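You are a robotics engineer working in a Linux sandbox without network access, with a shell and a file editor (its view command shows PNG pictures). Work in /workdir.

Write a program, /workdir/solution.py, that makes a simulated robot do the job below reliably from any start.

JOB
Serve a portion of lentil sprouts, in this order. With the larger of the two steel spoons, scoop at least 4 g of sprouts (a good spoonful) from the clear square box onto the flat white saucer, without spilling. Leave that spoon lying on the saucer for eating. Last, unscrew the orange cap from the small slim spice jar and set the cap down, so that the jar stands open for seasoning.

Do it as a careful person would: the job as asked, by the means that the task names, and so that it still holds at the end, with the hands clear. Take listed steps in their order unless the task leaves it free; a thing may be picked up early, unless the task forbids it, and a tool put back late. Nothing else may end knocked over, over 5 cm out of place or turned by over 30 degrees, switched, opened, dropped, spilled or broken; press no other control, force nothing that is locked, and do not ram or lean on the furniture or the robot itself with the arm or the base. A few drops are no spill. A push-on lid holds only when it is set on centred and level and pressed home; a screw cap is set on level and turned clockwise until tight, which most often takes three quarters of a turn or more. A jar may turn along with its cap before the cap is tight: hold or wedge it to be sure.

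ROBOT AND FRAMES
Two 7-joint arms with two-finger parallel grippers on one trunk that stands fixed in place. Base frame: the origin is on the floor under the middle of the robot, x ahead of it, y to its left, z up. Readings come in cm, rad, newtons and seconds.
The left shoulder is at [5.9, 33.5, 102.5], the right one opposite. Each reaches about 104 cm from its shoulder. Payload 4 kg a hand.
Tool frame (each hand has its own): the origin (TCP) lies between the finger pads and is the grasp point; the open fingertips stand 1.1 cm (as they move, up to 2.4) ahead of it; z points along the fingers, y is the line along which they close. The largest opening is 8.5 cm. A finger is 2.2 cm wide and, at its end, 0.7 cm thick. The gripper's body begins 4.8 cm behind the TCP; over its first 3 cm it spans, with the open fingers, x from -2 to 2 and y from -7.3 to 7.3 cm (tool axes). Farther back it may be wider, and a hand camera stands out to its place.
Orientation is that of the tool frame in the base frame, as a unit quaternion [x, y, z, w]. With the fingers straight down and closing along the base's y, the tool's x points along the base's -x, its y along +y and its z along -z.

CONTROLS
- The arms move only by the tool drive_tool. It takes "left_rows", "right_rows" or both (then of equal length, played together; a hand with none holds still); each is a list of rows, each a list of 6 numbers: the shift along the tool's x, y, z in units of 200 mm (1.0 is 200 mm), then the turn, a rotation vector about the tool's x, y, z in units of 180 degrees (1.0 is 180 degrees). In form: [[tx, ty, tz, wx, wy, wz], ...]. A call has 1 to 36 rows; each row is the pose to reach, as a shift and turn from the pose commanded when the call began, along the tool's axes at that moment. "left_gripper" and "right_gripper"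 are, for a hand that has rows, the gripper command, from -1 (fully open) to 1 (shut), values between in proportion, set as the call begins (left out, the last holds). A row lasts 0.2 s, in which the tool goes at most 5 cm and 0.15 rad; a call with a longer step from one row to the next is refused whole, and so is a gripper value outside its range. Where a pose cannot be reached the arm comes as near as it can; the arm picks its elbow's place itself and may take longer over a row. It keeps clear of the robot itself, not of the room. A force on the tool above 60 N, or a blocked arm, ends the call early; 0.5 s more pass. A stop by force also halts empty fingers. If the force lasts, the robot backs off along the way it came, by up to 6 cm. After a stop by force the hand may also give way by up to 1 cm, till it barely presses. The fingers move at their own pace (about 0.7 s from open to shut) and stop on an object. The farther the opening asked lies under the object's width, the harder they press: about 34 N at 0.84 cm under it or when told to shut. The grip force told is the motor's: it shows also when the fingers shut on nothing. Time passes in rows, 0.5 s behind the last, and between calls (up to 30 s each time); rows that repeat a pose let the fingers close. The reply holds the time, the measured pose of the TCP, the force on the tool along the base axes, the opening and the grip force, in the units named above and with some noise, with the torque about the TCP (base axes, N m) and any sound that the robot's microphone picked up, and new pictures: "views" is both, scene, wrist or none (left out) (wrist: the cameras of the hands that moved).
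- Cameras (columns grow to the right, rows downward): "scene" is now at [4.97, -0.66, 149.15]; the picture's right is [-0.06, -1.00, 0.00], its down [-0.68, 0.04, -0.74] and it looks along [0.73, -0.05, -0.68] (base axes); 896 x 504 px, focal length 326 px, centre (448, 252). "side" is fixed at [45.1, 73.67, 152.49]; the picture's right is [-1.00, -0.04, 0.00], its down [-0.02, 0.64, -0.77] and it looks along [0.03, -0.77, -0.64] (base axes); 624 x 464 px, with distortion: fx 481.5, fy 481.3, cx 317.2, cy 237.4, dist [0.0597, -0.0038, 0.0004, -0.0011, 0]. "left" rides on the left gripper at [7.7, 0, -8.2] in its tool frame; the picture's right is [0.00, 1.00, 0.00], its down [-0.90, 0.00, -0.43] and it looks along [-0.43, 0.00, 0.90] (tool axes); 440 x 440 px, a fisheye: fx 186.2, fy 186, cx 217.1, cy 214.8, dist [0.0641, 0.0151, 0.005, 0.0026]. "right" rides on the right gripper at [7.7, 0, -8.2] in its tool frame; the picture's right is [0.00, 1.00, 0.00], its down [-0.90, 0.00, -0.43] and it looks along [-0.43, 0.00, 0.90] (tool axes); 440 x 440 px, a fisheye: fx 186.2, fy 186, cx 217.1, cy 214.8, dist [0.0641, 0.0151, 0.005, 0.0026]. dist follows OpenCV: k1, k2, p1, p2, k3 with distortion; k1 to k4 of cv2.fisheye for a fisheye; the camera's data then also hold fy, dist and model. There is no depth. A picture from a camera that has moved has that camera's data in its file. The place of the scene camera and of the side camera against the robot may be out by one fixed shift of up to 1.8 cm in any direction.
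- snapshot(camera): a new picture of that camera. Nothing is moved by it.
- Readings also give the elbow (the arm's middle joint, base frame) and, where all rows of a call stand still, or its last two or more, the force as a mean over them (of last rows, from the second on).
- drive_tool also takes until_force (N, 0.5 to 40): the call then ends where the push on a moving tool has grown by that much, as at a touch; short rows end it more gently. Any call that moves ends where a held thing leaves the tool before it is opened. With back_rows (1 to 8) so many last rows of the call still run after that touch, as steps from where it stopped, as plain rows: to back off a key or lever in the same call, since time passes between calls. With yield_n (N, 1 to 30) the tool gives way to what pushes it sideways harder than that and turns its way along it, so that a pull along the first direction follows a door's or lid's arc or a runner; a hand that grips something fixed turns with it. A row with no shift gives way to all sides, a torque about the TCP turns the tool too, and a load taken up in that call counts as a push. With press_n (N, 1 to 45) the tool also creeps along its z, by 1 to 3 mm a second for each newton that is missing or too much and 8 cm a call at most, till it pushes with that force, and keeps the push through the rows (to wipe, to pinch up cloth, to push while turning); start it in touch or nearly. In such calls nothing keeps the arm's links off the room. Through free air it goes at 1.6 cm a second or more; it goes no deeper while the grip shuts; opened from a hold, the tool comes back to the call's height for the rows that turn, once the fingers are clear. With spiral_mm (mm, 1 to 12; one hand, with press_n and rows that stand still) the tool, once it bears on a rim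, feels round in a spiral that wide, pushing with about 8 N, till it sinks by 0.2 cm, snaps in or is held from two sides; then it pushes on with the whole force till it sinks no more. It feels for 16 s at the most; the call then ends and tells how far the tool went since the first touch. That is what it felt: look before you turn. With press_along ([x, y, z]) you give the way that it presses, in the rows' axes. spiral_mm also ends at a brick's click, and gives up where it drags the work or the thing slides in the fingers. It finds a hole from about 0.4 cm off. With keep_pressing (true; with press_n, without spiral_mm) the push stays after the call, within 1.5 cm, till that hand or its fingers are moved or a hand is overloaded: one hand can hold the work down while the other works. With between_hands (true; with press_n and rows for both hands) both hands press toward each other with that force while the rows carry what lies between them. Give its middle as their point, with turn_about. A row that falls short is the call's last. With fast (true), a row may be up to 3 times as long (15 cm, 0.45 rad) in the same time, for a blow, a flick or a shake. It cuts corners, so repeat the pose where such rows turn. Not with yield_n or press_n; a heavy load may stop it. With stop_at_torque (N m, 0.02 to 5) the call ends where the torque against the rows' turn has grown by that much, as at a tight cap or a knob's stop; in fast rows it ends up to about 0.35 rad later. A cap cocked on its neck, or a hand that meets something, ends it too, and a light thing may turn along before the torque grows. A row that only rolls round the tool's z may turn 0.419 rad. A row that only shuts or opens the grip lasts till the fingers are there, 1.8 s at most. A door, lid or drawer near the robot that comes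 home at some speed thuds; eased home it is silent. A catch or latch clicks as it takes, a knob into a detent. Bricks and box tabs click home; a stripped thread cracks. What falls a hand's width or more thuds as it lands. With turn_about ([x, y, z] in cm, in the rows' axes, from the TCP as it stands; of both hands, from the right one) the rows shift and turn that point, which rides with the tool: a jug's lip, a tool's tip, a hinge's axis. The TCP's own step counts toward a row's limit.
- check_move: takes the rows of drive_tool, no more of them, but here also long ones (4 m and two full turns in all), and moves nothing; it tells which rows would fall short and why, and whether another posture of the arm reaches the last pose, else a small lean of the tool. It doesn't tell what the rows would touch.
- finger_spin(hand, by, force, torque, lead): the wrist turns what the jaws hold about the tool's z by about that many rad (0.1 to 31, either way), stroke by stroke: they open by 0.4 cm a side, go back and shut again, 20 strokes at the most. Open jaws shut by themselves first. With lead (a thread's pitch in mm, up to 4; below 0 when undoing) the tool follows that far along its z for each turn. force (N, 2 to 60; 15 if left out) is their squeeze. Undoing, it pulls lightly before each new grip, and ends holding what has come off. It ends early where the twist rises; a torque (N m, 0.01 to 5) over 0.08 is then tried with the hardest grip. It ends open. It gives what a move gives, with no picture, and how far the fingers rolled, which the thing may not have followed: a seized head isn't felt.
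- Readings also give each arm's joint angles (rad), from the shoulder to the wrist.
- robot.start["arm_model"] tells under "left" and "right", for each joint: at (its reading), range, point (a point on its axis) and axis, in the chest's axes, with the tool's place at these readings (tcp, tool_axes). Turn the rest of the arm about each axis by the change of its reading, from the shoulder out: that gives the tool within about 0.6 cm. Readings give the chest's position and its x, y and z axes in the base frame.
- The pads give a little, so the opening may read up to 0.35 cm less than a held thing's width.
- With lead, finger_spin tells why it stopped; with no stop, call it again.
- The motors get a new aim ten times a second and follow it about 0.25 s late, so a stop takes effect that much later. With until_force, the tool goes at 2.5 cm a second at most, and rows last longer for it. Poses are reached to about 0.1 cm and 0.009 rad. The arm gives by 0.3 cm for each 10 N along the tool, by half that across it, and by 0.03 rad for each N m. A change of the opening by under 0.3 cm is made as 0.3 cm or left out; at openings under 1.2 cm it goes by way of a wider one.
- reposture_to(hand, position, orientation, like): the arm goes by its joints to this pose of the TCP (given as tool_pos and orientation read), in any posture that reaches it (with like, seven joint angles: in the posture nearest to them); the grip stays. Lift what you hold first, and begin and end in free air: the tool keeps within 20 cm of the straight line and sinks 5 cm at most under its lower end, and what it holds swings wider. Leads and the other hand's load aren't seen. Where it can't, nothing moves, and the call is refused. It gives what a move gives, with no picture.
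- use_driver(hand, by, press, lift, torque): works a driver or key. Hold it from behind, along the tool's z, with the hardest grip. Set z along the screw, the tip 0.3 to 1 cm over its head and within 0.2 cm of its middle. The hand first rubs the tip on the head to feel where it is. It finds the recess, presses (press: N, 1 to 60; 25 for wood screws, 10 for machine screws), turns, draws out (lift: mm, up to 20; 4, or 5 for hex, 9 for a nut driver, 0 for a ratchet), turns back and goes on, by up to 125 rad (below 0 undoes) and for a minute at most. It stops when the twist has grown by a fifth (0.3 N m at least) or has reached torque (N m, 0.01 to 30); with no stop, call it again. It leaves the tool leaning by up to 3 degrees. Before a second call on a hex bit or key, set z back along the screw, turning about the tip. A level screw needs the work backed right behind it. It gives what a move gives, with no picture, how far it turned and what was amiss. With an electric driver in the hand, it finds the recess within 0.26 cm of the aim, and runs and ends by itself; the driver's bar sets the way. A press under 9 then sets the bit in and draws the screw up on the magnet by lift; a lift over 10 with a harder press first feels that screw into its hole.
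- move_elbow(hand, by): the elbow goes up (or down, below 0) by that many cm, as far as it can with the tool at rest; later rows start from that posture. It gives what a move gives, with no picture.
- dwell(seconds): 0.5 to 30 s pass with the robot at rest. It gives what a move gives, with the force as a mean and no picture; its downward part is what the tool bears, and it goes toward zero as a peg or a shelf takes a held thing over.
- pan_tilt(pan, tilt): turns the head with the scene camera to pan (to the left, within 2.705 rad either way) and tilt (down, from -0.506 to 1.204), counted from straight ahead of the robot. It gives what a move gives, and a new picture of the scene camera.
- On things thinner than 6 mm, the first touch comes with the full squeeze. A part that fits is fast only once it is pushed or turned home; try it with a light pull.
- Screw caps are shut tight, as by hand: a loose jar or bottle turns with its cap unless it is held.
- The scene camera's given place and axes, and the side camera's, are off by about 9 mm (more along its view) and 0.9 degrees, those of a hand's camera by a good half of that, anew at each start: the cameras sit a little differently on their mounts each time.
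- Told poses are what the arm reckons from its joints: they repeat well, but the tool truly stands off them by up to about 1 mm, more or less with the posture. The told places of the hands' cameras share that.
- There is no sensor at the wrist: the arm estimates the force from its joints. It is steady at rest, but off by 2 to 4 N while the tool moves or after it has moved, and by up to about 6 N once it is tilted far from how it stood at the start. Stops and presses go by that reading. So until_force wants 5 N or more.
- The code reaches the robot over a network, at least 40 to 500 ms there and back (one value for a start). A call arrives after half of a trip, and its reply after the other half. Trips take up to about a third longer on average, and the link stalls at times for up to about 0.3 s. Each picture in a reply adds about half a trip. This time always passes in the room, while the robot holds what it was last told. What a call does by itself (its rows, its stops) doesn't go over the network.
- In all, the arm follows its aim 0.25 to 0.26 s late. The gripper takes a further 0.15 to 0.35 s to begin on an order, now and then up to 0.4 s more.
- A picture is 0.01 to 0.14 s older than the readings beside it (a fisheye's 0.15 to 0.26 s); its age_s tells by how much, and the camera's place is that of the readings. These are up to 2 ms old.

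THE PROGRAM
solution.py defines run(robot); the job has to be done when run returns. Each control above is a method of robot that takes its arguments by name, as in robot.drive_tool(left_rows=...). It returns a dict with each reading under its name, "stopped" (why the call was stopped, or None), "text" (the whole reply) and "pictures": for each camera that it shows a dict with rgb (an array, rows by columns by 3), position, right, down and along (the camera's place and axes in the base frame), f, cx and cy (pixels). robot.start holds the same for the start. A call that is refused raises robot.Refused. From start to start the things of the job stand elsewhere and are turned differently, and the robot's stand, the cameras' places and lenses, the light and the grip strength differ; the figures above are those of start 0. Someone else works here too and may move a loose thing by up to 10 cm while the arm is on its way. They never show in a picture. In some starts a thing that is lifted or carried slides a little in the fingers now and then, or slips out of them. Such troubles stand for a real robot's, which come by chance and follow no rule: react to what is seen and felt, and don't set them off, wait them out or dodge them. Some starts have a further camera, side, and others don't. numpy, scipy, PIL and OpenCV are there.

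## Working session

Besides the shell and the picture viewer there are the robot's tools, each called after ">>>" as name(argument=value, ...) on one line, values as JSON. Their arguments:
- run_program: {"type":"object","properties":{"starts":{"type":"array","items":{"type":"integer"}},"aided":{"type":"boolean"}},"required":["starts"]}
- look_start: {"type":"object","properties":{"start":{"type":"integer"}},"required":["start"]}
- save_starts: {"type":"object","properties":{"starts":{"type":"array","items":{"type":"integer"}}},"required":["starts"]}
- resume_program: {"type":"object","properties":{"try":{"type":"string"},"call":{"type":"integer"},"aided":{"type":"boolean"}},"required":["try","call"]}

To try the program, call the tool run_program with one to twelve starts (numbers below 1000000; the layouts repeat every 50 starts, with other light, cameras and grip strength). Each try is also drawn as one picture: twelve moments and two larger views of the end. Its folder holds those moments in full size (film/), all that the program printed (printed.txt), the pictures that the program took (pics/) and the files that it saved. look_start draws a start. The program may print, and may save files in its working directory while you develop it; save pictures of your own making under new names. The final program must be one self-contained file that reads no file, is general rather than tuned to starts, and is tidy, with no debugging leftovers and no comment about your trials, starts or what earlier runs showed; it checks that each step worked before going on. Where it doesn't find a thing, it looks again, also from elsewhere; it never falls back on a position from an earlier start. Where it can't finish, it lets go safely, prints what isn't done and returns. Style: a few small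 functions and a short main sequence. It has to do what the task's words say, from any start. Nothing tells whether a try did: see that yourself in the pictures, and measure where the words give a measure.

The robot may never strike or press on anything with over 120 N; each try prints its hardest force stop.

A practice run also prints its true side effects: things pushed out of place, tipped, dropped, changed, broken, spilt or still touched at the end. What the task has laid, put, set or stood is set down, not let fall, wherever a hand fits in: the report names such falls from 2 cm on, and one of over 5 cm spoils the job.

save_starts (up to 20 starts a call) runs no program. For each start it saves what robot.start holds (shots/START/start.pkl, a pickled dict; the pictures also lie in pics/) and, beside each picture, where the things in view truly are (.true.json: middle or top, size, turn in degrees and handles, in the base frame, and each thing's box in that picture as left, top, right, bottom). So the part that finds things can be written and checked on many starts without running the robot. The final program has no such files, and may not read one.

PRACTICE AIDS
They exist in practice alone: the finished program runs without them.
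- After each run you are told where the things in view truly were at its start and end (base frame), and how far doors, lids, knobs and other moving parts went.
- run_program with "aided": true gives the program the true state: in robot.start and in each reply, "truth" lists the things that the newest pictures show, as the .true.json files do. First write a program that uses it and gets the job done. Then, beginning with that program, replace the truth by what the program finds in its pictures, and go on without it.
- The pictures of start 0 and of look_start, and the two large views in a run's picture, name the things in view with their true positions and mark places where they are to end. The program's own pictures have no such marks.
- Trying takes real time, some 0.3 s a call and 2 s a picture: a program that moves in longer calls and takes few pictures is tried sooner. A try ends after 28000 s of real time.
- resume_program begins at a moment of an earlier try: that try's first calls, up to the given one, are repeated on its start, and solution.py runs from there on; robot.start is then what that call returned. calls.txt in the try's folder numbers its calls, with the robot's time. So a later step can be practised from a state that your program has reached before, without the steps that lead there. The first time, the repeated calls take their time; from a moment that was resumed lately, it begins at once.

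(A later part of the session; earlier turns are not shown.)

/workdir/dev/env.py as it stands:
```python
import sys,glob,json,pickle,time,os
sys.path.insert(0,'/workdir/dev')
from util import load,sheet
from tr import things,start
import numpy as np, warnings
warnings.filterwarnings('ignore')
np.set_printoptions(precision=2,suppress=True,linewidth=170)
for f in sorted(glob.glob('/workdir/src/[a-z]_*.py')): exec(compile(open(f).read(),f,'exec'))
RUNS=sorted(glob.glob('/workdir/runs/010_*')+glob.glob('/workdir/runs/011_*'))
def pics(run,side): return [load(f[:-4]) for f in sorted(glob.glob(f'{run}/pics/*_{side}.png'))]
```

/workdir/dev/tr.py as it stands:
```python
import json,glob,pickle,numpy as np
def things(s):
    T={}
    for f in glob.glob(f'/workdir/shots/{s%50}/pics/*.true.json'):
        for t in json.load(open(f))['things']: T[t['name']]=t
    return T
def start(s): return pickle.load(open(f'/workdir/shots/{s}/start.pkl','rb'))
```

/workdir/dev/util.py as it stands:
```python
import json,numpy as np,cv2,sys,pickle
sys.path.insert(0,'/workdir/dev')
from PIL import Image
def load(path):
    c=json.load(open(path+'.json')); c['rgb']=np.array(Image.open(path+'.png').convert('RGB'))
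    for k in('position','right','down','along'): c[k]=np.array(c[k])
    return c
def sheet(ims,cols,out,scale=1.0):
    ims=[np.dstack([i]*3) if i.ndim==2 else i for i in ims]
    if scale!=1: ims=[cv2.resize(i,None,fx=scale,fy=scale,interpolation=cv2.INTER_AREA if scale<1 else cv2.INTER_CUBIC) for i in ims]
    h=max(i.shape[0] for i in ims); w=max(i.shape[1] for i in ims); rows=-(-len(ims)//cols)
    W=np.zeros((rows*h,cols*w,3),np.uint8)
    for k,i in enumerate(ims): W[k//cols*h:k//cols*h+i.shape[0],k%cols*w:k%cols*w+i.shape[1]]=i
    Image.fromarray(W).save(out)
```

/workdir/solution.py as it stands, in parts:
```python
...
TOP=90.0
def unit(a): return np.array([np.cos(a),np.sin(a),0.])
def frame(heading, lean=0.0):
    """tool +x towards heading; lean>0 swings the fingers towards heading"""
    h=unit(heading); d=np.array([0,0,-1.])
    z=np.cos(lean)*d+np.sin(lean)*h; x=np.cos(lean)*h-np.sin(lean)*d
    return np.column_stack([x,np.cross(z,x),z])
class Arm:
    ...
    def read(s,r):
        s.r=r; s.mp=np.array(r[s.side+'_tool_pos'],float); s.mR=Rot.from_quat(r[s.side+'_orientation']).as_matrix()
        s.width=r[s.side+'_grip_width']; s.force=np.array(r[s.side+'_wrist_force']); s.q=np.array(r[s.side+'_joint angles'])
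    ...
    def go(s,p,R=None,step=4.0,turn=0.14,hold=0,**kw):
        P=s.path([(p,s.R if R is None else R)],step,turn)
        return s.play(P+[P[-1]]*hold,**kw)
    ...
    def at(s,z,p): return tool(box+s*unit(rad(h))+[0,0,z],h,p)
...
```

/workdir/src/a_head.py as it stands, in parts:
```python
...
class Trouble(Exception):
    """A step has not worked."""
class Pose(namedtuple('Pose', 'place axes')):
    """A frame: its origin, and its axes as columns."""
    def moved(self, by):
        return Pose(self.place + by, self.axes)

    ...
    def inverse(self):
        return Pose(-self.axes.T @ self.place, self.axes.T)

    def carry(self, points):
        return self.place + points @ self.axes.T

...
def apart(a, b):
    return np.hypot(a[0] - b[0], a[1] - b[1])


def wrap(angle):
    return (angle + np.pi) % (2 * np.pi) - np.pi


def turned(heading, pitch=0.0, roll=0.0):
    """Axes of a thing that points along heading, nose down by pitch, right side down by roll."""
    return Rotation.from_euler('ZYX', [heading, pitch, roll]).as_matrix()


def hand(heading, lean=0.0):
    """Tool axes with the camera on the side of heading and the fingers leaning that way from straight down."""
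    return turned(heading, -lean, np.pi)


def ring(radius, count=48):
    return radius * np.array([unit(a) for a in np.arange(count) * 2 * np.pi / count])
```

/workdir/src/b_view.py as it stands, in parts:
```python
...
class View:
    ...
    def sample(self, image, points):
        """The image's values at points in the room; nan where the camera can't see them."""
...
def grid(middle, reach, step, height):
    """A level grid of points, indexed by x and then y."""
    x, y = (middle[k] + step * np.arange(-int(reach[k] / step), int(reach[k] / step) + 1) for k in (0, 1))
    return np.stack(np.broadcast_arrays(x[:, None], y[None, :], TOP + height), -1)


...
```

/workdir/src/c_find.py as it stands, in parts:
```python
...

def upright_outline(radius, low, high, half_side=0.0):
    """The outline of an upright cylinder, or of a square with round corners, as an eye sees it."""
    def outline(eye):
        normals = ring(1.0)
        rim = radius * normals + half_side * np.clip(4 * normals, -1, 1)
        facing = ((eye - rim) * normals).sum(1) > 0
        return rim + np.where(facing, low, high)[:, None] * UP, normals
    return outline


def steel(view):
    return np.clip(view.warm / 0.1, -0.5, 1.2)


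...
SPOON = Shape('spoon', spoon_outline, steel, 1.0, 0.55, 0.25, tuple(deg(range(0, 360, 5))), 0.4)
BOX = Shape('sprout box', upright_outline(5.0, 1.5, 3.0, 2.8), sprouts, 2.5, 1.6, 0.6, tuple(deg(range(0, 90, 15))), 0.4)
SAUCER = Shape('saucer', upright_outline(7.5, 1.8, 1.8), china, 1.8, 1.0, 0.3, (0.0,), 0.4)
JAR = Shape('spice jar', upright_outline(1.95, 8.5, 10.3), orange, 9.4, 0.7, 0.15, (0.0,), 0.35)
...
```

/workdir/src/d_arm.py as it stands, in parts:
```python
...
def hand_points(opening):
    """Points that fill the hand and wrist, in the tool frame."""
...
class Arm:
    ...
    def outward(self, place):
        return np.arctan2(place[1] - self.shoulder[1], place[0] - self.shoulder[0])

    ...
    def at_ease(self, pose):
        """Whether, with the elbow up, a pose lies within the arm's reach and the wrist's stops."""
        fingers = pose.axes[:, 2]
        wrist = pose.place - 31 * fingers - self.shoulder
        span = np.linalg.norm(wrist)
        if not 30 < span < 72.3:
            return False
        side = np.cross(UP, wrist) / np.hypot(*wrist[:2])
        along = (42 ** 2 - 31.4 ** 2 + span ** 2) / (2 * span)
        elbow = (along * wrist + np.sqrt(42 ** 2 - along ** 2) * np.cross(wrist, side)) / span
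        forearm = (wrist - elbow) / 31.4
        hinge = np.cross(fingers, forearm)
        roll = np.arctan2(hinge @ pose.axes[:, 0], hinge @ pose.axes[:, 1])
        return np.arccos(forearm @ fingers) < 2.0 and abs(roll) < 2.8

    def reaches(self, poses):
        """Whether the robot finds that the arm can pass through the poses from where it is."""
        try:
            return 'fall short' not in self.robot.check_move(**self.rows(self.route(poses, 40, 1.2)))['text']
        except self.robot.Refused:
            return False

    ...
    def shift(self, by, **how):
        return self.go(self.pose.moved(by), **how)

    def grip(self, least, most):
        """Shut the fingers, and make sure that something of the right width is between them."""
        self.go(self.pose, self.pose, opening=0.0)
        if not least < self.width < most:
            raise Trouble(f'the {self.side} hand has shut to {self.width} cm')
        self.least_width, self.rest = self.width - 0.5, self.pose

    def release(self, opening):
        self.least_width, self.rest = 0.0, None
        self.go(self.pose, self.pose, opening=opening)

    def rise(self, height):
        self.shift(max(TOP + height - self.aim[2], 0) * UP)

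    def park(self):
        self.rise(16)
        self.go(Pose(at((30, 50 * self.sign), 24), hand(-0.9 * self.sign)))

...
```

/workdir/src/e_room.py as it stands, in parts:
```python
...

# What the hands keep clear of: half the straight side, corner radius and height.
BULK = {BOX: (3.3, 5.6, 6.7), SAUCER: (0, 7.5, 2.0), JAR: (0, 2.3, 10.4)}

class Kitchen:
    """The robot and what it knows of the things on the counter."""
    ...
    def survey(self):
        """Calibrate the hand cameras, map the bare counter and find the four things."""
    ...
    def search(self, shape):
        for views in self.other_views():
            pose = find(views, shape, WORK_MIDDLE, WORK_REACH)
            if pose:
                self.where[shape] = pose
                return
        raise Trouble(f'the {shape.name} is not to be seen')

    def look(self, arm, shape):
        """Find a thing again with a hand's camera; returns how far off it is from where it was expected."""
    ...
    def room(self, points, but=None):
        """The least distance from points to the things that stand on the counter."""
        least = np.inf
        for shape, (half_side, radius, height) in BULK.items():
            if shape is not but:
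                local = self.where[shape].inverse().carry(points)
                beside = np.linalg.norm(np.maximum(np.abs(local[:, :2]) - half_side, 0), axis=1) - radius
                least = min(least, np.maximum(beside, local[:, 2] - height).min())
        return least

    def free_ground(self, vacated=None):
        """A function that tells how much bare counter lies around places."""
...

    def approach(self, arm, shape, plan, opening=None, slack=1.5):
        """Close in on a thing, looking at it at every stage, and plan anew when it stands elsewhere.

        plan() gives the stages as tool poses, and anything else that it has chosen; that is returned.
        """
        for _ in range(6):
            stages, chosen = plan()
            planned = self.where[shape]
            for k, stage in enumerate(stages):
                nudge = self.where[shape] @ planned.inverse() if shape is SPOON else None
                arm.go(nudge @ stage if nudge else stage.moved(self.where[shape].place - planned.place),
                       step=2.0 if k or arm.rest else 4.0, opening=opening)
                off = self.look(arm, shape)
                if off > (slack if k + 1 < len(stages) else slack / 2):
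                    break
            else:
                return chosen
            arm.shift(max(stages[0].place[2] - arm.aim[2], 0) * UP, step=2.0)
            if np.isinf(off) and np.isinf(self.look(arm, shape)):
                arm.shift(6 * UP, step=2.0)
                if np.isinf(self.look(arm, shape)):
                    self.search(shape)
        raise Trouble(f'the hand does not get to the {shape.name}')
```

View /tmp/a.png

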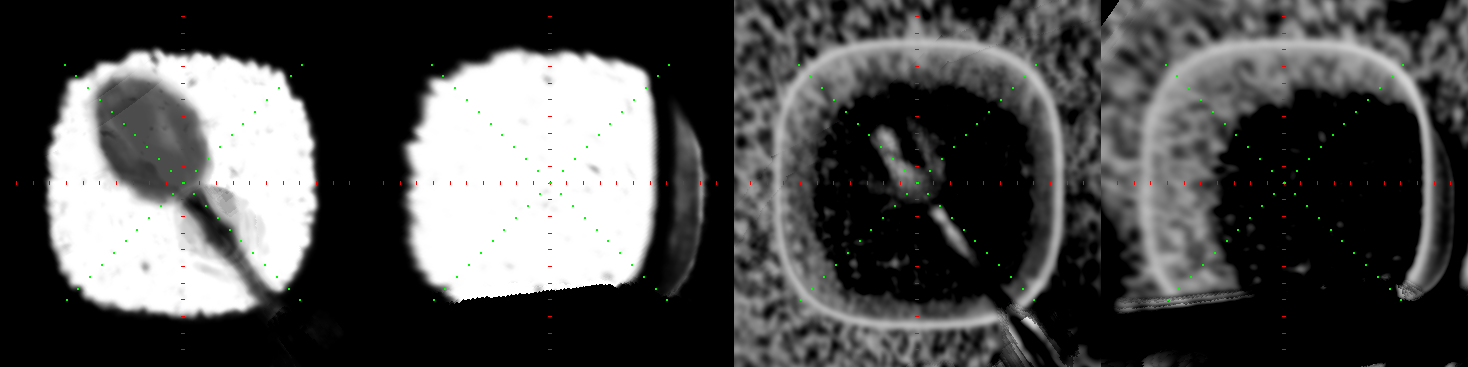

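```bash
cd /workdir && python3 - <<'EOF'
s=open('src/c_find.py').read()
a=s.index('def upright_outline'); b=s.index('def steel')
s=s[:a]+'''def drum_outline(radius, low, high):
    """The outline of an upright cylinder as an eye sees it."""
    def outline(eye):
        normals = ring(1.0)
        return radius * normals + np.where(normals @ eye > radius, low, high)[:, None] * UP, normals
    return outline


'''+s[b:]
s=s.replace("upright_outline(5.0, 1.5, 3.0, 2.8), sprouts, 2.5, 1.6, 0.6, tuple(deg(range(0, 90, 15))), 0.4)","drum_outline(8.3, 2.0, 3.0), sprouts, 2.5, 1.8, 0.9, (0.0,), 0.4)").replace('upright_outline','drum_outline')
open('src/c_find.py','w').write(s)
s=open('src/e_room.py').read()
s=s.replace('''# What the hands keep clear of: half the straight side, corner radius and height.
BULK = {BOX: (3.3, 5.6, 6.7), SAUCER: (0, 7.5, 2.0), JAR: (0, 2.3, 10.4)}''','''BULK = {BOX: (9.6, 6.7), SAUCER: (7.5, 2.0), JAR: (2.3, 10.4)}      # radius and height''')
s=s.replace('''        for shape, (half_side, radius, height) in BULK.items():
            if shape is not but:
                local = self.where[shape].inverse().carry(points)
                beside = np.linalg.norm(np.maximum(np.abs(local[:, :2]) - half_side, 0), axis=1) - radius
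                least = min(least, np.maximum(beside, local[:, 2] - height).min())
''','''        for shape, (radius, height) in BULK.items():
            if shape is not but:
                x, y, z = (points - self.where[shape].place).T
                least = min(least, np.maximum(np.hypot(x, y) - radius, z - height).min())
''')
a=s.index('    def approach')
s=s[:a]+'''    def approach(self, arm, shape, plan, opening=None):
        """Close in on a thing, looking at it at every stage, and plan anew when it stands elsewhere.

        plan() gives the stages, as tool poses in the thing's frame, and what else it has chosen,
        which is returned.
        """
        for _ in range(6):
            stages, chosen = plan()
            for k, stage in enumerate(stages):
                arm.go(self.where[shape] @ stage, step=2.0 if k or arm.rest else 4.0, opening=opening)
                off = self.look(arm, shape)
                if off > (1.5 if k + 1 < len(stages) else 0.7):
                    break
            else:
                return chosen
            arm.rise(stages[0].place[2])
            if np.isinf(off) and np.isinf(self.look(arm, shape)):
                arm.rise(stages[0].place[2] + 6)
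                if np.isinf(self.look(arm, shape)):
                    self.search(shape)
        raise Trouble(f'the hand does not get to the {shape.name}')


'''
open('src/e_room.py','w').write(s)
EOF
cat > src/f_spoon.py <<'EOF'
# ---------------------------------------------------------------- the spoon

SPOON_LINE = np.outer(np.linspace(-16, 3, 20), [1, 0, 0]) + UP
SPOON_OPENING = 2.8


def spoon_grasp(back, lean, roll=0.0, heading=0.0):
    """A tool pose in the spoon's frame, with the fingertips astride the handle and just off the counter."""
    axes = turned(0, 0, roll) @ hand(heading, lean)
    corner = 1.1 * abs(axes[2, 0]) + (SPOON_OPENING / 2 + 0.7) * abs(axes[2, 1])
    return Pose(np.array([-back, 0, 0.85]) - axes[:, 2] * (2.3 - (corner - 0.77) / axes[2, 2]), axes)


WORKING_GRASPS = [spoon_grasp(back, lean) for lean in (0.5, 0.6, 0.42) for back in (9.0, 10.0)]
MOVING_GRASPS = [spoon_grasp(back, lean, roll, heading) for roll in (0, -0.25, 0.25, -0.45, 0.45)
                 for lean in (0.0, 0.25, -0.25, 0.5, -0.5, 0.8) for heading in (0, np.pi) for back in (8.0, 10.0)]


def grasp_stages(grasp):
    return [grasp.moved(height * UP) for height in (9, 2.5, 0)]


def can_grasp(kitchen, spoon, grasp):
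    tool = spoon @ grasp
    points = tool.carry(hand_points(SPOON_OPENING))
    return (kitchen.right.at_ease(tool) and kitchen.right.at_ease(tool.moved(9 * UP))
            and points[:, 2].min() > TOP - 0.3 and kitchen.room(points) > 0)


def handier_places(kitchen):
    """Free places at which the spoon could be taken up for work, the nearest and most open first."""
    arm, spoon = kitchen.right, kitchen.where[SPOON]
    ground, found = kitchen.free_ground(vacated=spoon.carry(SPOON_LINE)), []
    for bowl in grid((58, -24), (12, 20), 4.0, 0.0).reshape(-1, 3):
        for swing in deg([0, 25, -25, 50, -50, 70, -70]):
            place = Pose(bowl, turned(arm.outward(bowl) + swing))
            line = place.carry(SPOON_LINE)
            space = min(ground(line).min(), kitchen.room(line) - 5)
            if space > 0.5 and can_grasp(kitchen, place, WORKING_GRASPS[0]):
                way = apart(line[10], spoon.carry(SPOON_LINE)[10])
                found.append((0.15 * way + abs(swing) - min(space, 4), len(found), place))
    return [place for _, _, place in sorted(found)]


def plan_spoon_grasp(kitchen):
    """A grasp to work with; failing that, another grasp and a place to move the spoon to first."""
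    arm, spoon = kitchen.right, kitchen.where[SPOON]
    for grasp in WORKING_GRASPS:
        if can_grasp(kitchen, spoon, grasp) and arm.reaches([spoon @ stage for stage in grasp_stages(grasp)]):
            return grasp_stages(grasp), None
    places = handier_places(kitchen)
    for grasp in (grasp for grasp in MOVING_GRASPS if can_grasp(kitchen, spoon, grasp)):
        over = grasp_stages(grasp)[0]
        for place in itertools.islice((place for place in places if can_grasp(kitchen, place, grasp)), 2):
            if arm.reaches([spoon @ over, spoon @ grasp, spoon @ over, place @ over, place @ grasp]):
                return grasp_stages(grasp), place
    raise Trouble('the hand finds no way to take the spoon')


def take_spoon(kitchen):
    """Pick the spoon up for work; returns the tool's pose in the spoon's frame."""
    arm = kitchen.right
    for _ in range(3):
        place = kitchen.approach(arm, SPOON, lambda: plan_spoon_grasp(kitchen), SPOON_OPENING)
        expected = kitchen.where[SPOON].inverse() @ arm.pose
        arm.grip(0.65, 1.5)
        arm.shift(9 * UP, step=2.0)
        grasp = spoon_in_hand(arm, expected)
        if place is None:
            return grasp
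        down = place @ expected
        arm.go(down.moved(9 * UP), step=3.0)
        arm.rest = down
        arm.go(down.moved(0.1 * UP), step=1.5)
        arm.release(SPOON_OPENING)
        arm.shift(9 * UP, step=2.0)
        kitchen.where[SPOON] = place
    raise Trouble('the spoon cannot be brought to lie handily')


def spoon_in_hand(arm, expected):
    """The tool's pose in the frame of the spoon that it holds, as far as the hand's camera shows it."""
    spoon, rated = fit(arm.view(), SPOON, arm.pose @ expected.inverse(), [0.8, 0.4, 0, 0, 0, 0.05])
    return spoon.inverse() @ arm.pose if rated > SPOON.need else expected


def bowl_path(grasp, heading, steps):
    """Tool poses that put the bowl at (ahead, left, height) from a middle, with a pitch and roll in degrees."""
    return [Pose(turned(heading) @ step[:3], turned(heading, *deg(step[3:]))) @ grasp for step in np.array(steps, float)]


def plan_bowl_path(kitchen, shape, grasp, options):
    """The first of some (swing, steps) that the arm can go through at a thing, as tool poses in its frame."""
    arm, thing = kitchen.right, kitchen.where[shape]
    points = hand_points(arm.width)
    for strict in (True, False):
        for swing, steps in options:
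            path = bowl_path(grasp, arm.outward(thing.place) + deg(swing), steps)
            tools = [thing @ pose for pose in path]
            clear = all(kitchen.room(tool.carry(np.vstack([points, grasp.inverse().carry(SPOON_LINE)])), shape) > 0.7
                        for tool in tools)
            if clear and strict == all(map(arm.at_ease, tools)) and arm.reaches(tools):
                return path
    raise Trouble(f'the spoon cannot be worked at the {shape.name}')


def scoop(kitchen, grasp):
    """Slide the bowl into the sprouts and bring it up full."""
    def steps(pitch):
        return [(0, 0, 10, 10, 0), (-3.5, 0, 8.5, pitch, 0), (-3.5, 0, 4.8, pitch, 0), (0, 0, 2.3, min(pitch, 38), 0),
                (3, 0, 2, 26, 0), (3, 0, 4, 14, 0), (2, 0, 9.5, -8, 0)]

    def plan():
        path = plan_bowl_path(kitchen, BOX, grasp, [(swing, steps(pitch)) for pitch in (42, 36, 30)
                                                    for swing in (0, -20, 20, -40, 40, -60)])
        return path[:3], path[3:]
    stroke = kitchen.approach(kitchen.right, BOX, plan)
    kitchen.right.go(*[kitchen.where[BOX] @ pose for pose in stroke], step=0.6, turn=0.05)


POUR = [(0, 0, 9.5, -8, 0), (0, 0, 4.5, -4, 0), (0, 0.5, 3.4, 0, 0), (-0.7, 0.7, 3.2, 22, 42), (-1, 0.9, 3.4, 30, 55),
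        (-1, 1.3, 3.8, 35, 68), (-1, 1.8, 5, 35, 68), (1.5, 4.5, 6, 5, 0)]
LAY = [(2.3, 1.2, 6, 8, 0), (2.3, 1.2, 3, 8, 0), (2.3, 1.2, 0.7, 8, 0)]
SAUCER_SWINGS = (-30, -20, -40, -10, -50, 0, -65, 15)


def pour(kitchen, grasp):
    """Tip the bowl out just over the saucer."""
    def plan():
        path = plan_bowl_path(kitchen, SAUCER, grasp, [(swing, POUR) for swing in SAUCER_SWINGS])
        return path[:2], path[2:]
    arm = kitchen.right
    tipping = kitchen.approach(arm, SAUCER, plan)
    tipping = [kitchen.where[SAUCER] @ pose for pose in tipping]
    arm.go(*tipping[:2], step=1.0, turn=0.07)
    arm.go(*tipping[2:-1], step=0.5, turn=0.04)
    arm.go(tipping[-1], step=1.5, turn=0.1)


def grams_on_saucer(kitchen):
    """The sprouts on the saucer, reckoned from the area that they cover."""
    view, middle = kitchen.right.view(), kitchen.where[SAUCER].place
    points = grid(middle, (7, 7), 0.1, 0.9)
    covered = (view.sample(view.warm, points) > 0.27) & (np.linalg.norm((points - middle)[..., :2], axis=2) < 7)
    return covered.sum() * 0.1 ** 2 * GRAMS_PER_CM2


def lay_spoon(kitchen, grasp):
    def plan():
        path = plan_bowl_path(kitchen, SAUCER, grasp, [(swing, LAY) for swing in SAUCER_SWINGS])
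        return path[:2], path[2]
    arm = kitchen.right
    down = kitchen.approach(arm, SAUCER, plan)
    arm.go(kitchen.where[SAUCER] @ down, step=0.3, touch=6)
    kitchen.where[SPOON] = arm.pose @ grasp.inverse()
    arm.release(2.4)
    arm.shift(4 * UP, step=1.0)
    arm.shift(6 * UP)


GRAMS_PER_CM2 = 0.3


def serve(kitchen):
    grasp = take_spoon(kitchen)
    for _ in range(4):
        if kitchen.served >= 5.5:
            break
        scoop(kitchen, grasp)
        pour(kitchen, grasp)
        kitchen.served = grams_on_saucer(kitchen)
        kitchen.right.rise(14)
    lay_spoon(kitchen, grasp)


EOF
cat > src/g_jar.py <<'EOF'
# ---------------------------------------------------------------- the jar

JAR_OPENING = 6.8
HOLDING_HEADING = deg(75)           # of the hand that holds the jar while the other one turns the cap


def jar_stages(heading, height):
    """Tool poses in the jar's frame that lead to a hold on its body from the side."""
    return [Pose((height + up) * UP - back * unit(heading), hand(heading, deg(72)))
            for back, up in ((8, 9), (4.5, 3), (0.8, 0))]


def plan_jar_grasp(kitchen, arms):
    """The arm and the stages that take the jar with the most room to spare."""
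    jar, points, found = kitchen.where[JAR], hand_points(JAR_OPENING), []
    spoon = kitchen.where[SPOON].carry(SPOON_LINE)
    for arm, swing, height in itertools.product(arms, deg(range(-60, 100, 6)), (4.3, 5.0)):
        stages = jar_stages(arm.outward(jar.place) - arm.sign * swing, height)
        tools = [jar @ stage for stage in stages] + [(jar @ stages[-1]).moved(9 * UP)]
        if all(map(arm.at_ease, tools)):
            swept = np.vstack([tool.carry(points) for tool in tools[1:3]])
            room = min(kitchen.room(swept, JAR), np.linalg.norm(swept[:, None] - spoon, axis=2).min() - 2)
            cost = 0.8 * abs(swing - 0.5) + 1.2 * (arm is kitchen.left) + height - min(room, 2.5)
            if room > 0:
                found.append((cost, len(found), arm, stages, tools))
    for _, _, arm, stages, tools in sorted(found)[:20]:
        if arm.reaches(tools):
            return stages, arm
    raise Trouble('no hand finds a way to take the jar')


def take_jar(kitchen):
    """Pick the jar up by its body; returns the arm that holds it and the tool's pose in the jar's frame."""
    arm = plan_jar_grasp(kitchen, (kitchen.right, kitchen.left))[1]
    if arm is kitchen.left:
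        kitchen.right.park()
    arm.rise(16)
    kitchen.approach(arm, JAR, lambda: plan_jar_grasp(kitchen, [arm]), JAR_OPENING)
    grasp = kitchen.where[JAR].inverse() @ arm.pose
    arm.grip(3.8, 4.7)
    arm.shift(9 * UP, step=2.0)
    return arm, grasp


def jar_in_hand(arm, grasp):
    jar, rated = fit(arm.view(), JAR, arm.pose @ grasp.inverse(), [0.8, 0.8, 0.8, 0, 0, 0])
    if rated < JAR.need:
        raise Trouble('the cap is not seen in front of the hand that holds the jar')
    return jar


def unscrew(holder, turner, grasp):
    """Hold the jar out between the shoulders and turn the cap, stroke by stroke, until it lifts off."""
    heading = -holder.sign * HOLDING_HEADING
    holder.go(Pose(at((52, -6 * holder.sign), 9), turned(heading - grasp.heading)) @ grasp, step=3.0)
    first, last = hand(heading - deg(40)), hand(heading + deg(40))
    turner.go(Pose(at((46, 20 * turner.sign), 26), first), opening=6.0)
    turner.go(Pose(jar_in_hand(holder, grasp).place + 16 * UP, first))
    place = jar_in_hand(holder, grasp).place + 10.8 * UP
    for stroke in range(12):
        turner.go(Pose(place, first), step=1.5, turn=0.4 if stroke else 0.14)
        turner.grip(3.5, 4.15)
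        place = place + 0.07 * UP
        turner.go(Pose(place, last), turn=0.25 if stroke else 0.1)
        if stroke >= 3:
            if not turner.shift(1.5 * UP, step=0.25, touch=10):
                turner.shift(4 * UP, step=2.0)
                return
            turner.go(Pose(place, last))
        turner.release(5.3)
    raise Trouble('the cap does not come off')


def put_down(arm, pose, opening):
    """Lower what the hand holds until it stands, and let go."""
    arm.go(pose.moved(1.8 * UP), step=2.0)
    for _ in range(3):
        arm.go(pose.moved(-0.8 * UP), step=0.3, touch=6)
        if arm.aim[2] < pose.place[2] + 1.0:
            break
    arm.release(opening)


def cap_place(kitchen, arm):
    """The tool's pose for setting the cap down on an open spot of the counter, towards its front."""
    ground, points, found = kitchen.free_ground(), hand_points(5.5), []
    spoon = kitchen.where[SPOON].carry(SPOON_LINE)
    for spot in grid((50, 25 * arm.sign), (16, 28), 2.0, 2.3).reshape(-1, 3):
        tool = Pose(spot, hand(arm.outward(spot) + np.pi / 2 * arm.sign))
        space = min(ground(spot[None])[0], kitchen.room(spot[None] - 2.3 * UP), apart(spot, spoon.T).min() - 2)
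        if space > 2.5 and arm.at_ease(tool) and kitchen.room(tool.carry(points)) > 1.5:
            found.append((0.08 * spot[0] + 0.05 * apart(spot, arm.aim) - min(space, 6), len(found), tool))
    for _, _, tool in sorted(found)[:20]:
        if arm.reaches([tool.moved(20 * UP), tool]):
            return tool
    raise Trouble('there is no free spot for the cap')


def open_jar(kitchen):
    holder, grasp = take_jar(kitchen)
    turner = kitchen.left if holder is kitchen.right else kitchen.right
    home = holder.rest
    unscrew(holder, turner, grasp)
    turner.rest = spot = cap_place(kitchen, turner)
    turner.go(spot.moved(20 * UP))
    put_down(turner, spot, 5.5)
    turner.park()
    holder.go(home.moved(9 * UP), step=3.0)
    put_down(holder, home, JAR_OPENING)
    holder.go(*[kitchen.where[JAR] @ stage for stage in jar_stages(grasp.heading, grasp.place[2])[1::-1]], step=2.0)
    holder.rise(20)


EOF
cat > src/h_main.py <<'EOF'
# ---------------------------------------------------------------- the job

def run(robot):
    kitchen = Kitchen(robot)
    try:
        kitchen.survey()
        serve(kitchen)
        open_jar(kitchen)
    except Trouble as trouble:
        print('Not done:', trouble)
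EOF
cat > dev/wrap.py <<'EOF'


# ---- dev logging
import traceback, pickle
_run, _fit, _calibrate = run, fit, calibrate
LOG = open('log.txt', 'w'); TRUTH = {}; NOW = [0, 0]
def log(*a): print(f'{NOW[0]:3d} {NOW[1]:5.1f}', *a, file=LOG, flush=True)
np.set_printoptions(precision=2, suppress=True, linewidth=170)
class Proxy:
    def __init__(s, robot): s.r = robot; s.start = robot.start; s.Refused = robot.Refused; s.note(robot.start)
    def note(s, r):
        for t in r.get('truth', []):
            old = TRUTH.get(t['name'])
            if old and t['name'] not in ('spoon', 'lid', 'spice jar') and np.linalg.norm(np.subtract(old['centre'], t['centre'])) > 0.25: log('MOVED', t['name'], old['centre'], t['centre'], t['yaw'])
            TRUTH[t['name']] = t
    def __getattr__(s, name):
        f = getattr(s.r, name)
        def call(**k):
            r = f(**k)
            if name != 'check_move': NOW[0] += 1
            NOW[1] = r.get('time', NOW[1]); s.note(r)
            if name == 'drive_tool':
                side = 'left' if 'left_rows' in k else 'right'
                log('  go', side[0], len(k[side + '_rows']), np.array(r[side + '_tool_pos']), 'w', r[side + '_grip_width'], 'F', np.array(r[side + '_wrist_force']).round(0), 'Tz', r[side + '_torque'][2], 'q', np.array(r[side + '_joint angles'])[4:], 'el', round(r[side + '_elbow'][2]), r['stopped'] or '', 'REACH' * ('reach' in r['text']))
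                if r['stopped'] and 'until_force' not in k: log('TEXT', r['text'][:300].replace('\n', ' | '))
            if name == 'check_move' and 'fall short' in r['text']: log('  check', r['text'][:110].replace('\n', ' '))
            return r
        return call
def error(shape, pose):
    t = TRUTH.get({'spice jar': 'lid'}.get(shape.name, shape.name))
    if not t or not pose: return str(pose and pose.place)
    c = pose.carry(np.array({'spoon': [-6.5, 0, .9], 'spice jar': [0, 0, 9.4], 'saucer': [0, 0, .9], 'sprout box': [0, 0, 3.3]}[shape.name]))
    return f"true {t['centre']} y{t['yaw']} t{t['tilt']} err {c - t['centre']}" + (f" {np.degrees(wrap(pose.heading - deg(t['yaw']))):.0f}deg" if shape is SPOON else '')
RATED = []
def fit(view, shape, guess, freedom=None):
    pose, rated = _fit(view, shape, guess, freedom); RATED.append(rated)
    if freedom: log('INHAND', shape.name, error(shape, pose), f'r{rated:.2f}', 'shift', pose.place - guess.place)
    return pose, rated
def calibrate(p, m):
    mount, n = _calibrate(p, m); log('CAL', mount[:3], np.degrees(mount[3:]), n); return mount, n
def traced(owner, name, after):
    f = owner[name] if isinstance(owner, dict) else getattr(owner, name)
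    def g(*a, **k):
        RATED.clear(); out = f(*a, **k); after(out, *a); return out
    if isinstance(owner, dict): owner[name] = g
    else: setattr(owner, name, g)
G = globals()
traced(Kitchen, 'look', lambda out, k, arm, shape: log('LOOK', shape.name, f'off {out:.1f}', error(shape, k.where[shape]), f'r{max(RATED):.2f} n{len(RATED)}'))
traced(Kitchen, 'search', lambda out, k, shape: log('SEARCH', shape.name, error(shape, k.where[shape])))
def surveyed(out, k):
    for shape, pose in k.where.items(): log('SURVEY', shape.name, error(shape, pose))
    pickle.dump(dict(where={s.name: tuple(p) for s, p in k.where.items()}, bare=k.bare, left=k.left.mount, right=k.right.mount), open('survey.pkl', 'wb'))
traced(Kitchen, 'survey', surveyed)
traced(G, 'grams_on_saucer', lambda out, k: log('GRAMS', round(out, 2), 'area', round(out / GRAMS_PER_CM2, 1)))
traced(G, 'plan_spoon_grasp', lambda out, k: log('PLAN spoon', out[0][-1].place, out[0][-1].axes[:, 2], out[1] and (out[1].place, round(np.degrees(out[1].heading)))))
traced(G, 'plan_bowl_path', lambda out, k, shape, *a: log('PLAN', shape.name, round(np.degrees(out[0].heading)), 'lean', round(np.degrees(np.arcsin(out[1].axes[2, 0])))))
traced(G, 'plan_jar_grasp', lambda out, k, arms: log('PLAN jar', out[1].side, round(np.degrees(out[0][0].heading)), out[0][-1].place[2]))
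traced(G, 'cap_place', lambda out, *a: log('PLAN cap', out.place))
_init = Trouble.__init__
def _tr(self, *a): log('TROUBLE', *a); _init(self, *a)
Trouble.__init__ = _tr
def run(robot):
    try: _run(Proxy(robot))
    except Exception: log(traceback.format_exc()); print(traceback.format_exc()[-300:])
    log('END', {n: (t['centre'], t['yaw'], t['tilt']) for n, t in TRUTH.items() if n in ('spoon', 'saucer', 'lid', 'spice jar', 'sprout box')})
EOF
cat > dev/build.sh <<'EOF'
#!/bin/bash
cd /workdir; cat src/[a-z]_*.py > solution.py; [ "$1" = dev ] && cat dev/wrap.py >> solution.py; python3 -c "import ast;ast.parse(open('solution.py').read())"; wc -l solution.py
EOF
chmod +x dev/build.sh; dev/build.sh dev
cat > dev/t_plan.py <<'EOF'
from env import *
class Fake:
    Refused=ValueError
    def __init__(s,n): s.start=start(n)
    def check_move(s,**k): return {'text':'ok'}
def kitchen(n):
    k=Kitchen(Fake(n)); T=things(n)
    for name,sh in {'spoon':SPOON,'sprout box':BOX,'saucer':SAUCER,'spice jar':JAR}.items():
        k.where[sh]=Pose(at(T[name]['centre'],0),turned(deg(T[name]['yaw']) if sh is SPOON else 0))
    k.where[SPOON]=k.where[SPOON]@Pose(np.array([6.5,0,0]),np.eye(3))
    k.ground=grid(WORK_MIDDLE,WORK_REACH,0.2,0.); k.bare=k.ground[...,0]>k.where[BOX].place[0]-11
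    return k
if __name__=='__main__':
  for n in range(40):
    k=kitchen(n); t=time.time(); o=f'{n:2d}'
    try:
        st,pl=plan_spoon_grasp(k); o+=f' spoon y{np.degrees(k.where[SPOON].heading):4.0f} z{st[-1].axes[:,2]} h{np.degrees(st[-1].heading):.0f}'+(f' -> {pl.place[:2]} {np.degrees(pl.heading):.0f}' if pl else '')
        g=WORKING_GRASPS[0]; k.right.width=1.
        p=plan_bowl_path(k,BOX,g,[(sw,[(0,0,10,10,0),(-3.5,0,8.5,pi,0),(0,0,2.3,min(pi,38),0),(2,0,9.5,-8,0)]) for pi in (42,36,30) for sw in (0,-20,20,-40,40,-60)])
        o+=f' | scoop {np.degrees(p[0].heading-k.right.outward(k.where[BOX].place)):.0f} p{28.6-np.degrees(np.arcsin(p[1].axes[2,0])):.0f}'
        p=plan_bowl_path(k,SAUCER,g,[(sw,POUR) for sw in SAUCER_SWINGS]); o+=f' pour {np.degrees(p[0].heading-k.right.outward(k.where[SAUCER].place)):.0f}'
        p=plan_bowl_path(k,SAUCER,g,[(sw,LAY) for sw in SAUCER_SWINGS]); o+=f' lay {np.degrees(p[0].heading-k.right.outward(k.where[SAUCER].place)):.0f}'
        k.where[SPOON]=k.where[SAUCER]@p[-1]@g.inverse()
        st,arm=plan_jar_grasp(k,(k.right,k.left)); o+=f' | jar {arm.side} {np.degrees(st[0].heading):.0f} z{st[-1].place[2]} room {k.room((k.where[JAR]@st[-1]).carry(hand_points(JAR_OPENING)),JAR):.1f}'
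    except Trouble as e: o+=' TROUBLE '+str(e)
    print(o,f'{time.time()-t:.1f}s')
EOF
cd dev; python3 t_plan.py
```

```text
908 solution.py
 0 spoon y -35 z[ 0.48 -0.   -0.88] h0 | scoop 0 p42 pour -30 lay -30 | jar right 80 z4.3 room 2.7 0.1s
 1 spoon y  51 z[ 0.48 -0.   -0.88] h0 | scoop 0 p42 pour -30 lay -30 | jar right 55 z4.3 room 4.0 0.1s
 2 spoon y -77 z[ 0.48 -0.   -0.88] h0 | scoop -0 p42 pour -30 lay -30 | jar right 74 z4.3 room 3.0 0.1s
 3 spoon y 162 z[ 0.  0. -1.] h180 -> [ 58. -44.] -36 | scoop 0 p42 pour -30 lay -30 | jar right 54 z4.3 room 4.3 0.3s
 4 spoon y 153 z[ 0.48 -0.   -0.88] h0 | scoop 0 p42 pour -30 lay -30 | jar right 100 z4.3 room 1.1 0.1s
 5 spoon y -95 z[ 0.48 -0.   -0.88] h0 | scoop 0 p42 pour -30 lay -30 | jar right 52 z4.3 room 5.9 0.1s
 6 spoon y 171 z[ 0. -0. -1.] h0 -> [ 62. -20.] 14 | scoop 0 p42 pour -30 lay -30 | jar right 95 z4.3 room 1.2 0.4s
 7 spoon y 172 z[ 0.48 -0.   -0.88] h0 | scoop 0 p42 pour -30 lay -30 | jar right 89 z4.3 room 3.4 0.1s
 8 spoon y 177 z[ 0.41 -0.   -0.91] h-0 | scoop 0 p42 pour -30 lay -30 | jar right 65 z4.3 room 7.2 0.1s
 9 spoon y  69 z[ 0.48 -0.   -0.88] h0 | scoop 0 p42 pour -30 lay -30 | jar right 56 z4.3 room 3.8 0.1s
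10 spoon y-102 z[-0.72  0.   -0.7 ] h180 -> [ 66. -20.] 83 | scoop 0 p42 pour -30 lay -30 | jar right 68 z4.3 room 3.2 0.4s
11 spoon y  39 z[ 0.48 -0.   -0.88] h0 | scoop 0 p42 pour -30 lay -30 | jar right 91 z4.3 room 0.9 0.1s
12 spoon y -36 z[ 0.48 -0.   -0.88] h0 | scoop 0 p42 pour -30 lay -30 | jar right 98 z4.3 room 3.3 0.1s
13 spoon y-171 z[ 0. -0. -1.] h0 -> [58. -8.] 26 | scoop 0 p42 pour -30 lay -30 | jar right 90 z4.3 room 2.8 0.5s
14 spoon y -14 z[ 0.48 -0.   -0.88] h0 | scoop -0 p42 pour -30 lay -30 | jar right 62 z4.3 room 8.4 0.1s
15 spoon y-145 z[ 0.  0. -1.] h180 -> [ 62. -12.] 46 | scoop -0 p42 pour -30 lay -30 | jar right 58 z4.3 room 6.2 0.7s
16 spoon y-123 z[ 0. -0. -1.] h0 -> [ 66. -12.] 20 | scoop 0 p42 pour -30 lay -30 | jar right 70 z4.3 room 3.0 0.5s
17 spoon y  88 z[ 0.48 -0.   -0.88] h0 | scoop 0 p42 pour -30 lay -30 | jar right 92 z4.3 room 3.9 0.1s
18 spoon y -55 z[ 0.48 -0.   -0.88] h0 | scoop -0 p42 pour -30 lay -30 | jar right 64 z4.3 room 2.2 0.1s
19 spoon y-150 z[ 0.  0. -1.] h180 -> [ 58. -16.] 44 | scoop 0 p42 pour -30 lay -30 | jar right 56 z4.3 room 3.4 0.4s
20 spoon y 102 z[ 0.48 -0.   -0.88] h0 | scoop -0 p42 pour -30 lay -30 | jar right 76 z4.3 room 3.9 0.1s
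21 spoon y -40 z[ 0.48 -0.   -0.88] h0 | scoop 0 p42 pour -30 lay -30 | jar right 76 z4.3 room 2.5 0.1s
22 spoon y-104 z[ 0.48 -0.   -0.88] h0 | scoop 0 p42 pour -30 lay -30 | jar left -94 z4.3 room 2.8 0.1s
23 spoon y 138 z[ 0. -0. -1.] h0 -> [ 70. -16.] 15 | scoop 0 p42 pour -30 lay -30 | jar left -59 z4.3 room 2.5 0.4s
24 spoon y-178 z[ 0. -0. -1.] h0 -> [ 54. -20.] 16 | scoop 0 p42 pour -30 lay -30 | jar right 58 z4.3 room 9.1 0.5s
25 spoon y 175 z[ 0.  0. -1.] h180 -> [ 66. -28.] 30 | scoop -0 p42 pour -30 lay -30 | jar right 65 z4.3 room 4.5 0.3s
26 spoon y-110 z[ 0.48 -0.   -0.88] h0 | scoop 0 p42 pour -30 lay -30 | jar right 63 z4.3 room 3.2 0.1s
27 spoon y  97 z[ 0.48 -0.   -0.88] h0 | scoop 0 p42 pour -30 lay -30 | jar left -47 z4.3 room 2.6 0.1s
28 spoon y  18 z[ 0.48 -0.   -0.88] h0 | scoop 0 p42 pour -30 lay -30 | jar left -106 z4.3 room 0.9 0.1s
29 spoon y -71 z[ 0.48 -0.   -0.88] h0 | scoop -0 p42 pour -30 lay -30 | jar right 65 z4.3 room 7.6 0.1s
30 spoon y-143 z[ 0.  0. -1.] h180 -> [ 58. -16.] -6 | scoop 0 p42 pour -30 lay -30 | jar right 77 z4.3 room 2.6 0.5s
31 spoon y-146 z[ 0. -0. -1.] h0 -> [ 54. -32.] -23 | scoop -0 p42 pour -30 lay -30 | jar right 64 z4.3 room 3.7 0.4s
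32 spoon y 118 z[ 0.48 -0.   -0.88] h0 | scoop 0 p42 pour -30 lay -30 | jar right 72 z4.3 room 3.1 0.1s
33 spoon y-174 z[ 0.  0. -1.] h180 -> [ 46. -44.] -65 | scoop 0 p42 pour -30 lay -30 | jar right 85 z4.3 room 3.2 0.4s
34 spoon y -92 z[ 0.48 -0.   -0.88] h0 | scoop 0 p42 pour -30 lay -30 | jar right 74 z4.3 room 3.1 0.1s
35 spoon y -24 z[ 0.48 -0.   -0.88] h0 | scoop 0 p42 pour -30 lay -30 | jar right 97 z4.3 room 2.6 0.1s
36 spoon y 150 z[ 0.48 -0.   -0.88] h0 | scoop -0 p42 pour -30 lay -30 | jar right 75 z4.3 room 3.6 0.1s
37 spoon y 113 z[ 0.48 -0.   -0.88] h0 | scoop -0 p42 pour -30 lay -30 | jar right 59 z4.3 room 6.6 0.1s
38 spoon y 174 z[ 0. -0. -1.] h0 -> [ 62. -20.] 14 | scoop 0 p42 pour -30 lay -30 | jar right 81 z4.3 room 5.2 0.4s
39 spoon y 154 z[ 0.48 -0.   -0.88] h0 | scoop 0 p42 pour -30 lay -30 | jar right 89 z4.3 room 1.9 0.1s
```

```bash
cd /workdir && python3 - <<'EOF'
s=open('src/f_spoon.py').read()
s=s.replace('''MOVING_GRASPS = [spoon_grasp(back, lean, roll, heading) for roll in (0, -0.25, 0.25, -0.45, 0.45)
                 for lean in (0.0, 0.25, -0.25, 0.5, -0.5, 0.8) for heading in (0, np.pi) for back in (8.0, 10.0)]''',
'''MOVING_GRASPS = [spoon_grasp(back, lean, roll, heading) for roll in (0, -0.2, 0.2, -0.4, 0.4)
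                 for heading in (0, -0.15, 0.15, -0.3, 0.3) for lean in (0.0, 0.25, -0.25, 0.7) for back in (8.5, 10.5)]''')
open('src/f_spoon.py','w').write(s)
s=open('src/d_arm.py').read()
s=s.replace("abs(roll) < 2.8","abs(roll) < 2.9")
open('src/d_arm.py','w').write(s)
EOF
cd dev; cat > t_jarplan.py <<'EOF'
from t_plan import *
rng=np.random.default_rng(0)
def best(k,arm,lean,height,op=6.8,lim=105):
    jar=k.where[JAR]; pts=hand_points(op); out=(-9,0); spoon=k.where[SPOON].carry(SPOON_LINE)
    for h in deg(range(-lim,lim+1,5)):
        st=[Pose((height+up)*UP-back*unit(h),hand(h,deg(lean))) for back,up in ((8,9),(4.5,3),(0.8,0),(0.8,9))]
        tools=[jar@s for s in st]
        if all(map(arm.at_ease,tools)):
            sw=np.vstack([t.carry(pts) for t in tools[1:3]])
            r=min(k.room(sw,JAR),np.linalg.norm(sw[:,None]-spoon,axis=2).min()-2,3)
            if r>out[0]+0.01: out=(r,np.degrees(h))
    return out
def prep(n):
    k=kitchen(n); a=k.right.outward(k.where[SAUCER].place)-deg(30)
    k.where[SPOON]=k.where[SAUCER]@Pose(turned(a)@[2.3,1.2,.5],turned(a,deg(5))); return k
for n in range(40):
    k=prep(n); r=[best(k,k.right,l,h) for l,h in((72,4.3),(66,4.6),(60,4.6))]
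    if r[0][0]<2: print(n,k.where[JAR].place[:2],k.where[BOX].place[:2],np.array(r).ravel(),'left',np.array(best(k,k.left,72,4.3,lim=80)))
res=[]
for i in range(200):
    k=prep(i%40)
    a=rng.uniform(0,6.3); p=k.where[JAR].place+rng.uniform(4,8)*unit(a)
    if apart(p,k.where[BOX].place)<13 or apart(p,k.where[SAUCER].place)<11 or p[0]>88: continue
    k.where[JAR]=Pose(p,np.eye(3)); res.append([best(k,k.right,l,h)[0] for l,h in((72,4.3),(66,4.6),(60,4.6),(50,5.3))]+[best(k,k.left,72,4.3,lim=80)[0]])
res=np.array(res); print(len(res),(res>0).mean(0),((res[:,0]>0)|(res[:,4]>0)).mean(),(res>-1).mean(0))
EOF
python3 t_jarplan.py; python3 t_plan.py | grep -e '->' -e TROU | cut -c1-70
```

```text
4 [66.5 -8.5] [51.  -7.1] [  1.08 100.     1.04 105.     1.04 105.  ] left [ -1.19 -80.  ]
6 [58.6 37.3] [50.3  3.6] [  1.36 100.     1.97  95.     2.29  95.  ] left [  3. -80.]
11 [73.9 -2.1] [57.4 -1.5] [ 1.24 95.    0.73 90.    0.71 90.  ] left [ -0.12 -80.  ]
22 [73.1 -2.2] [56.  -5.3] [ 1.15 95.    1.13 95.    1.12 95.  ] left [  1.51 -80.  ]
23 [61. 34.] [50.  3.] [ 1.36  5.    1.51  5.    2.11 25.  ] left [  2.9 -80. ]
27 [70.5 14. ] [56.  -3.5] [  1.49 -10.     2.62 -25.     3.   -20.  ] left [  3. -80.]
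28 [61. 11.] [48.  3.] [ -1.66 105.    -1.66 105.    -1.56 105.  ] left [ -0.21 -80.  ]
39 [71.7 23.9] [51.4 -7.4] [ 1.91 90.    1.97 65.    2.29 70.  ] left [  3. -80.]
190 [0.95 0.96 0.95 0.9  0.93] 0.968421052631579 [0.99 0.99 0.97 0.94 0.96]
 3 spoon y 162 z[-0. -0. -1.] h-9 -> [ 58. -44.] -36 | scoop 0 p42 pou
 6 spoon y 171 z[ 0. -0. -1.] h0 -> [ 62. -20.] 14 | scoop 0 p42 pour 
10 spoon y-102 z[-0.25  0.19 -0.95] h3 -> [ 70. -24.] 8 | scoop 0 p42 
13 spoon y-171 z[ 0. -0. -1.] h0 -> [58. -8.] 26 | scoop 0 p42 pour -3
15 spoon y-145 z[ 0. -0. -1.] h0 -> [ 62. -16.] 17 | scoop -0 p42 pour
16 spoon y-123 z[ 0. -0. -1.] h0 -> [ 66. -12.] 20 | scoop 0 p42 pour 
19 spoon y-150 z[ 0. -0. -1.] h0 -> [ 62. -20.] 14 | scoop 0 p42 pour 
23 spoon y 138 z[ 0. -0. -1.] h0 -> [ 70. -16.] 15 | scoop 0 p42 pour 
25 spoon y 175 z[-0. -0. -1.] h-9 -> [ 58. -32.] 2 | scoop -0 p42 pour
30 spoon y-143 z[ 0. -0. -1.] h0 -> [ 58. -16.] 19 | scoop 0 p42 pour 
33 spoon y-174 z[ 0. -0. -1.] h9 -> [ 46. -44.] -65 | scoop 0 p42 pour
```

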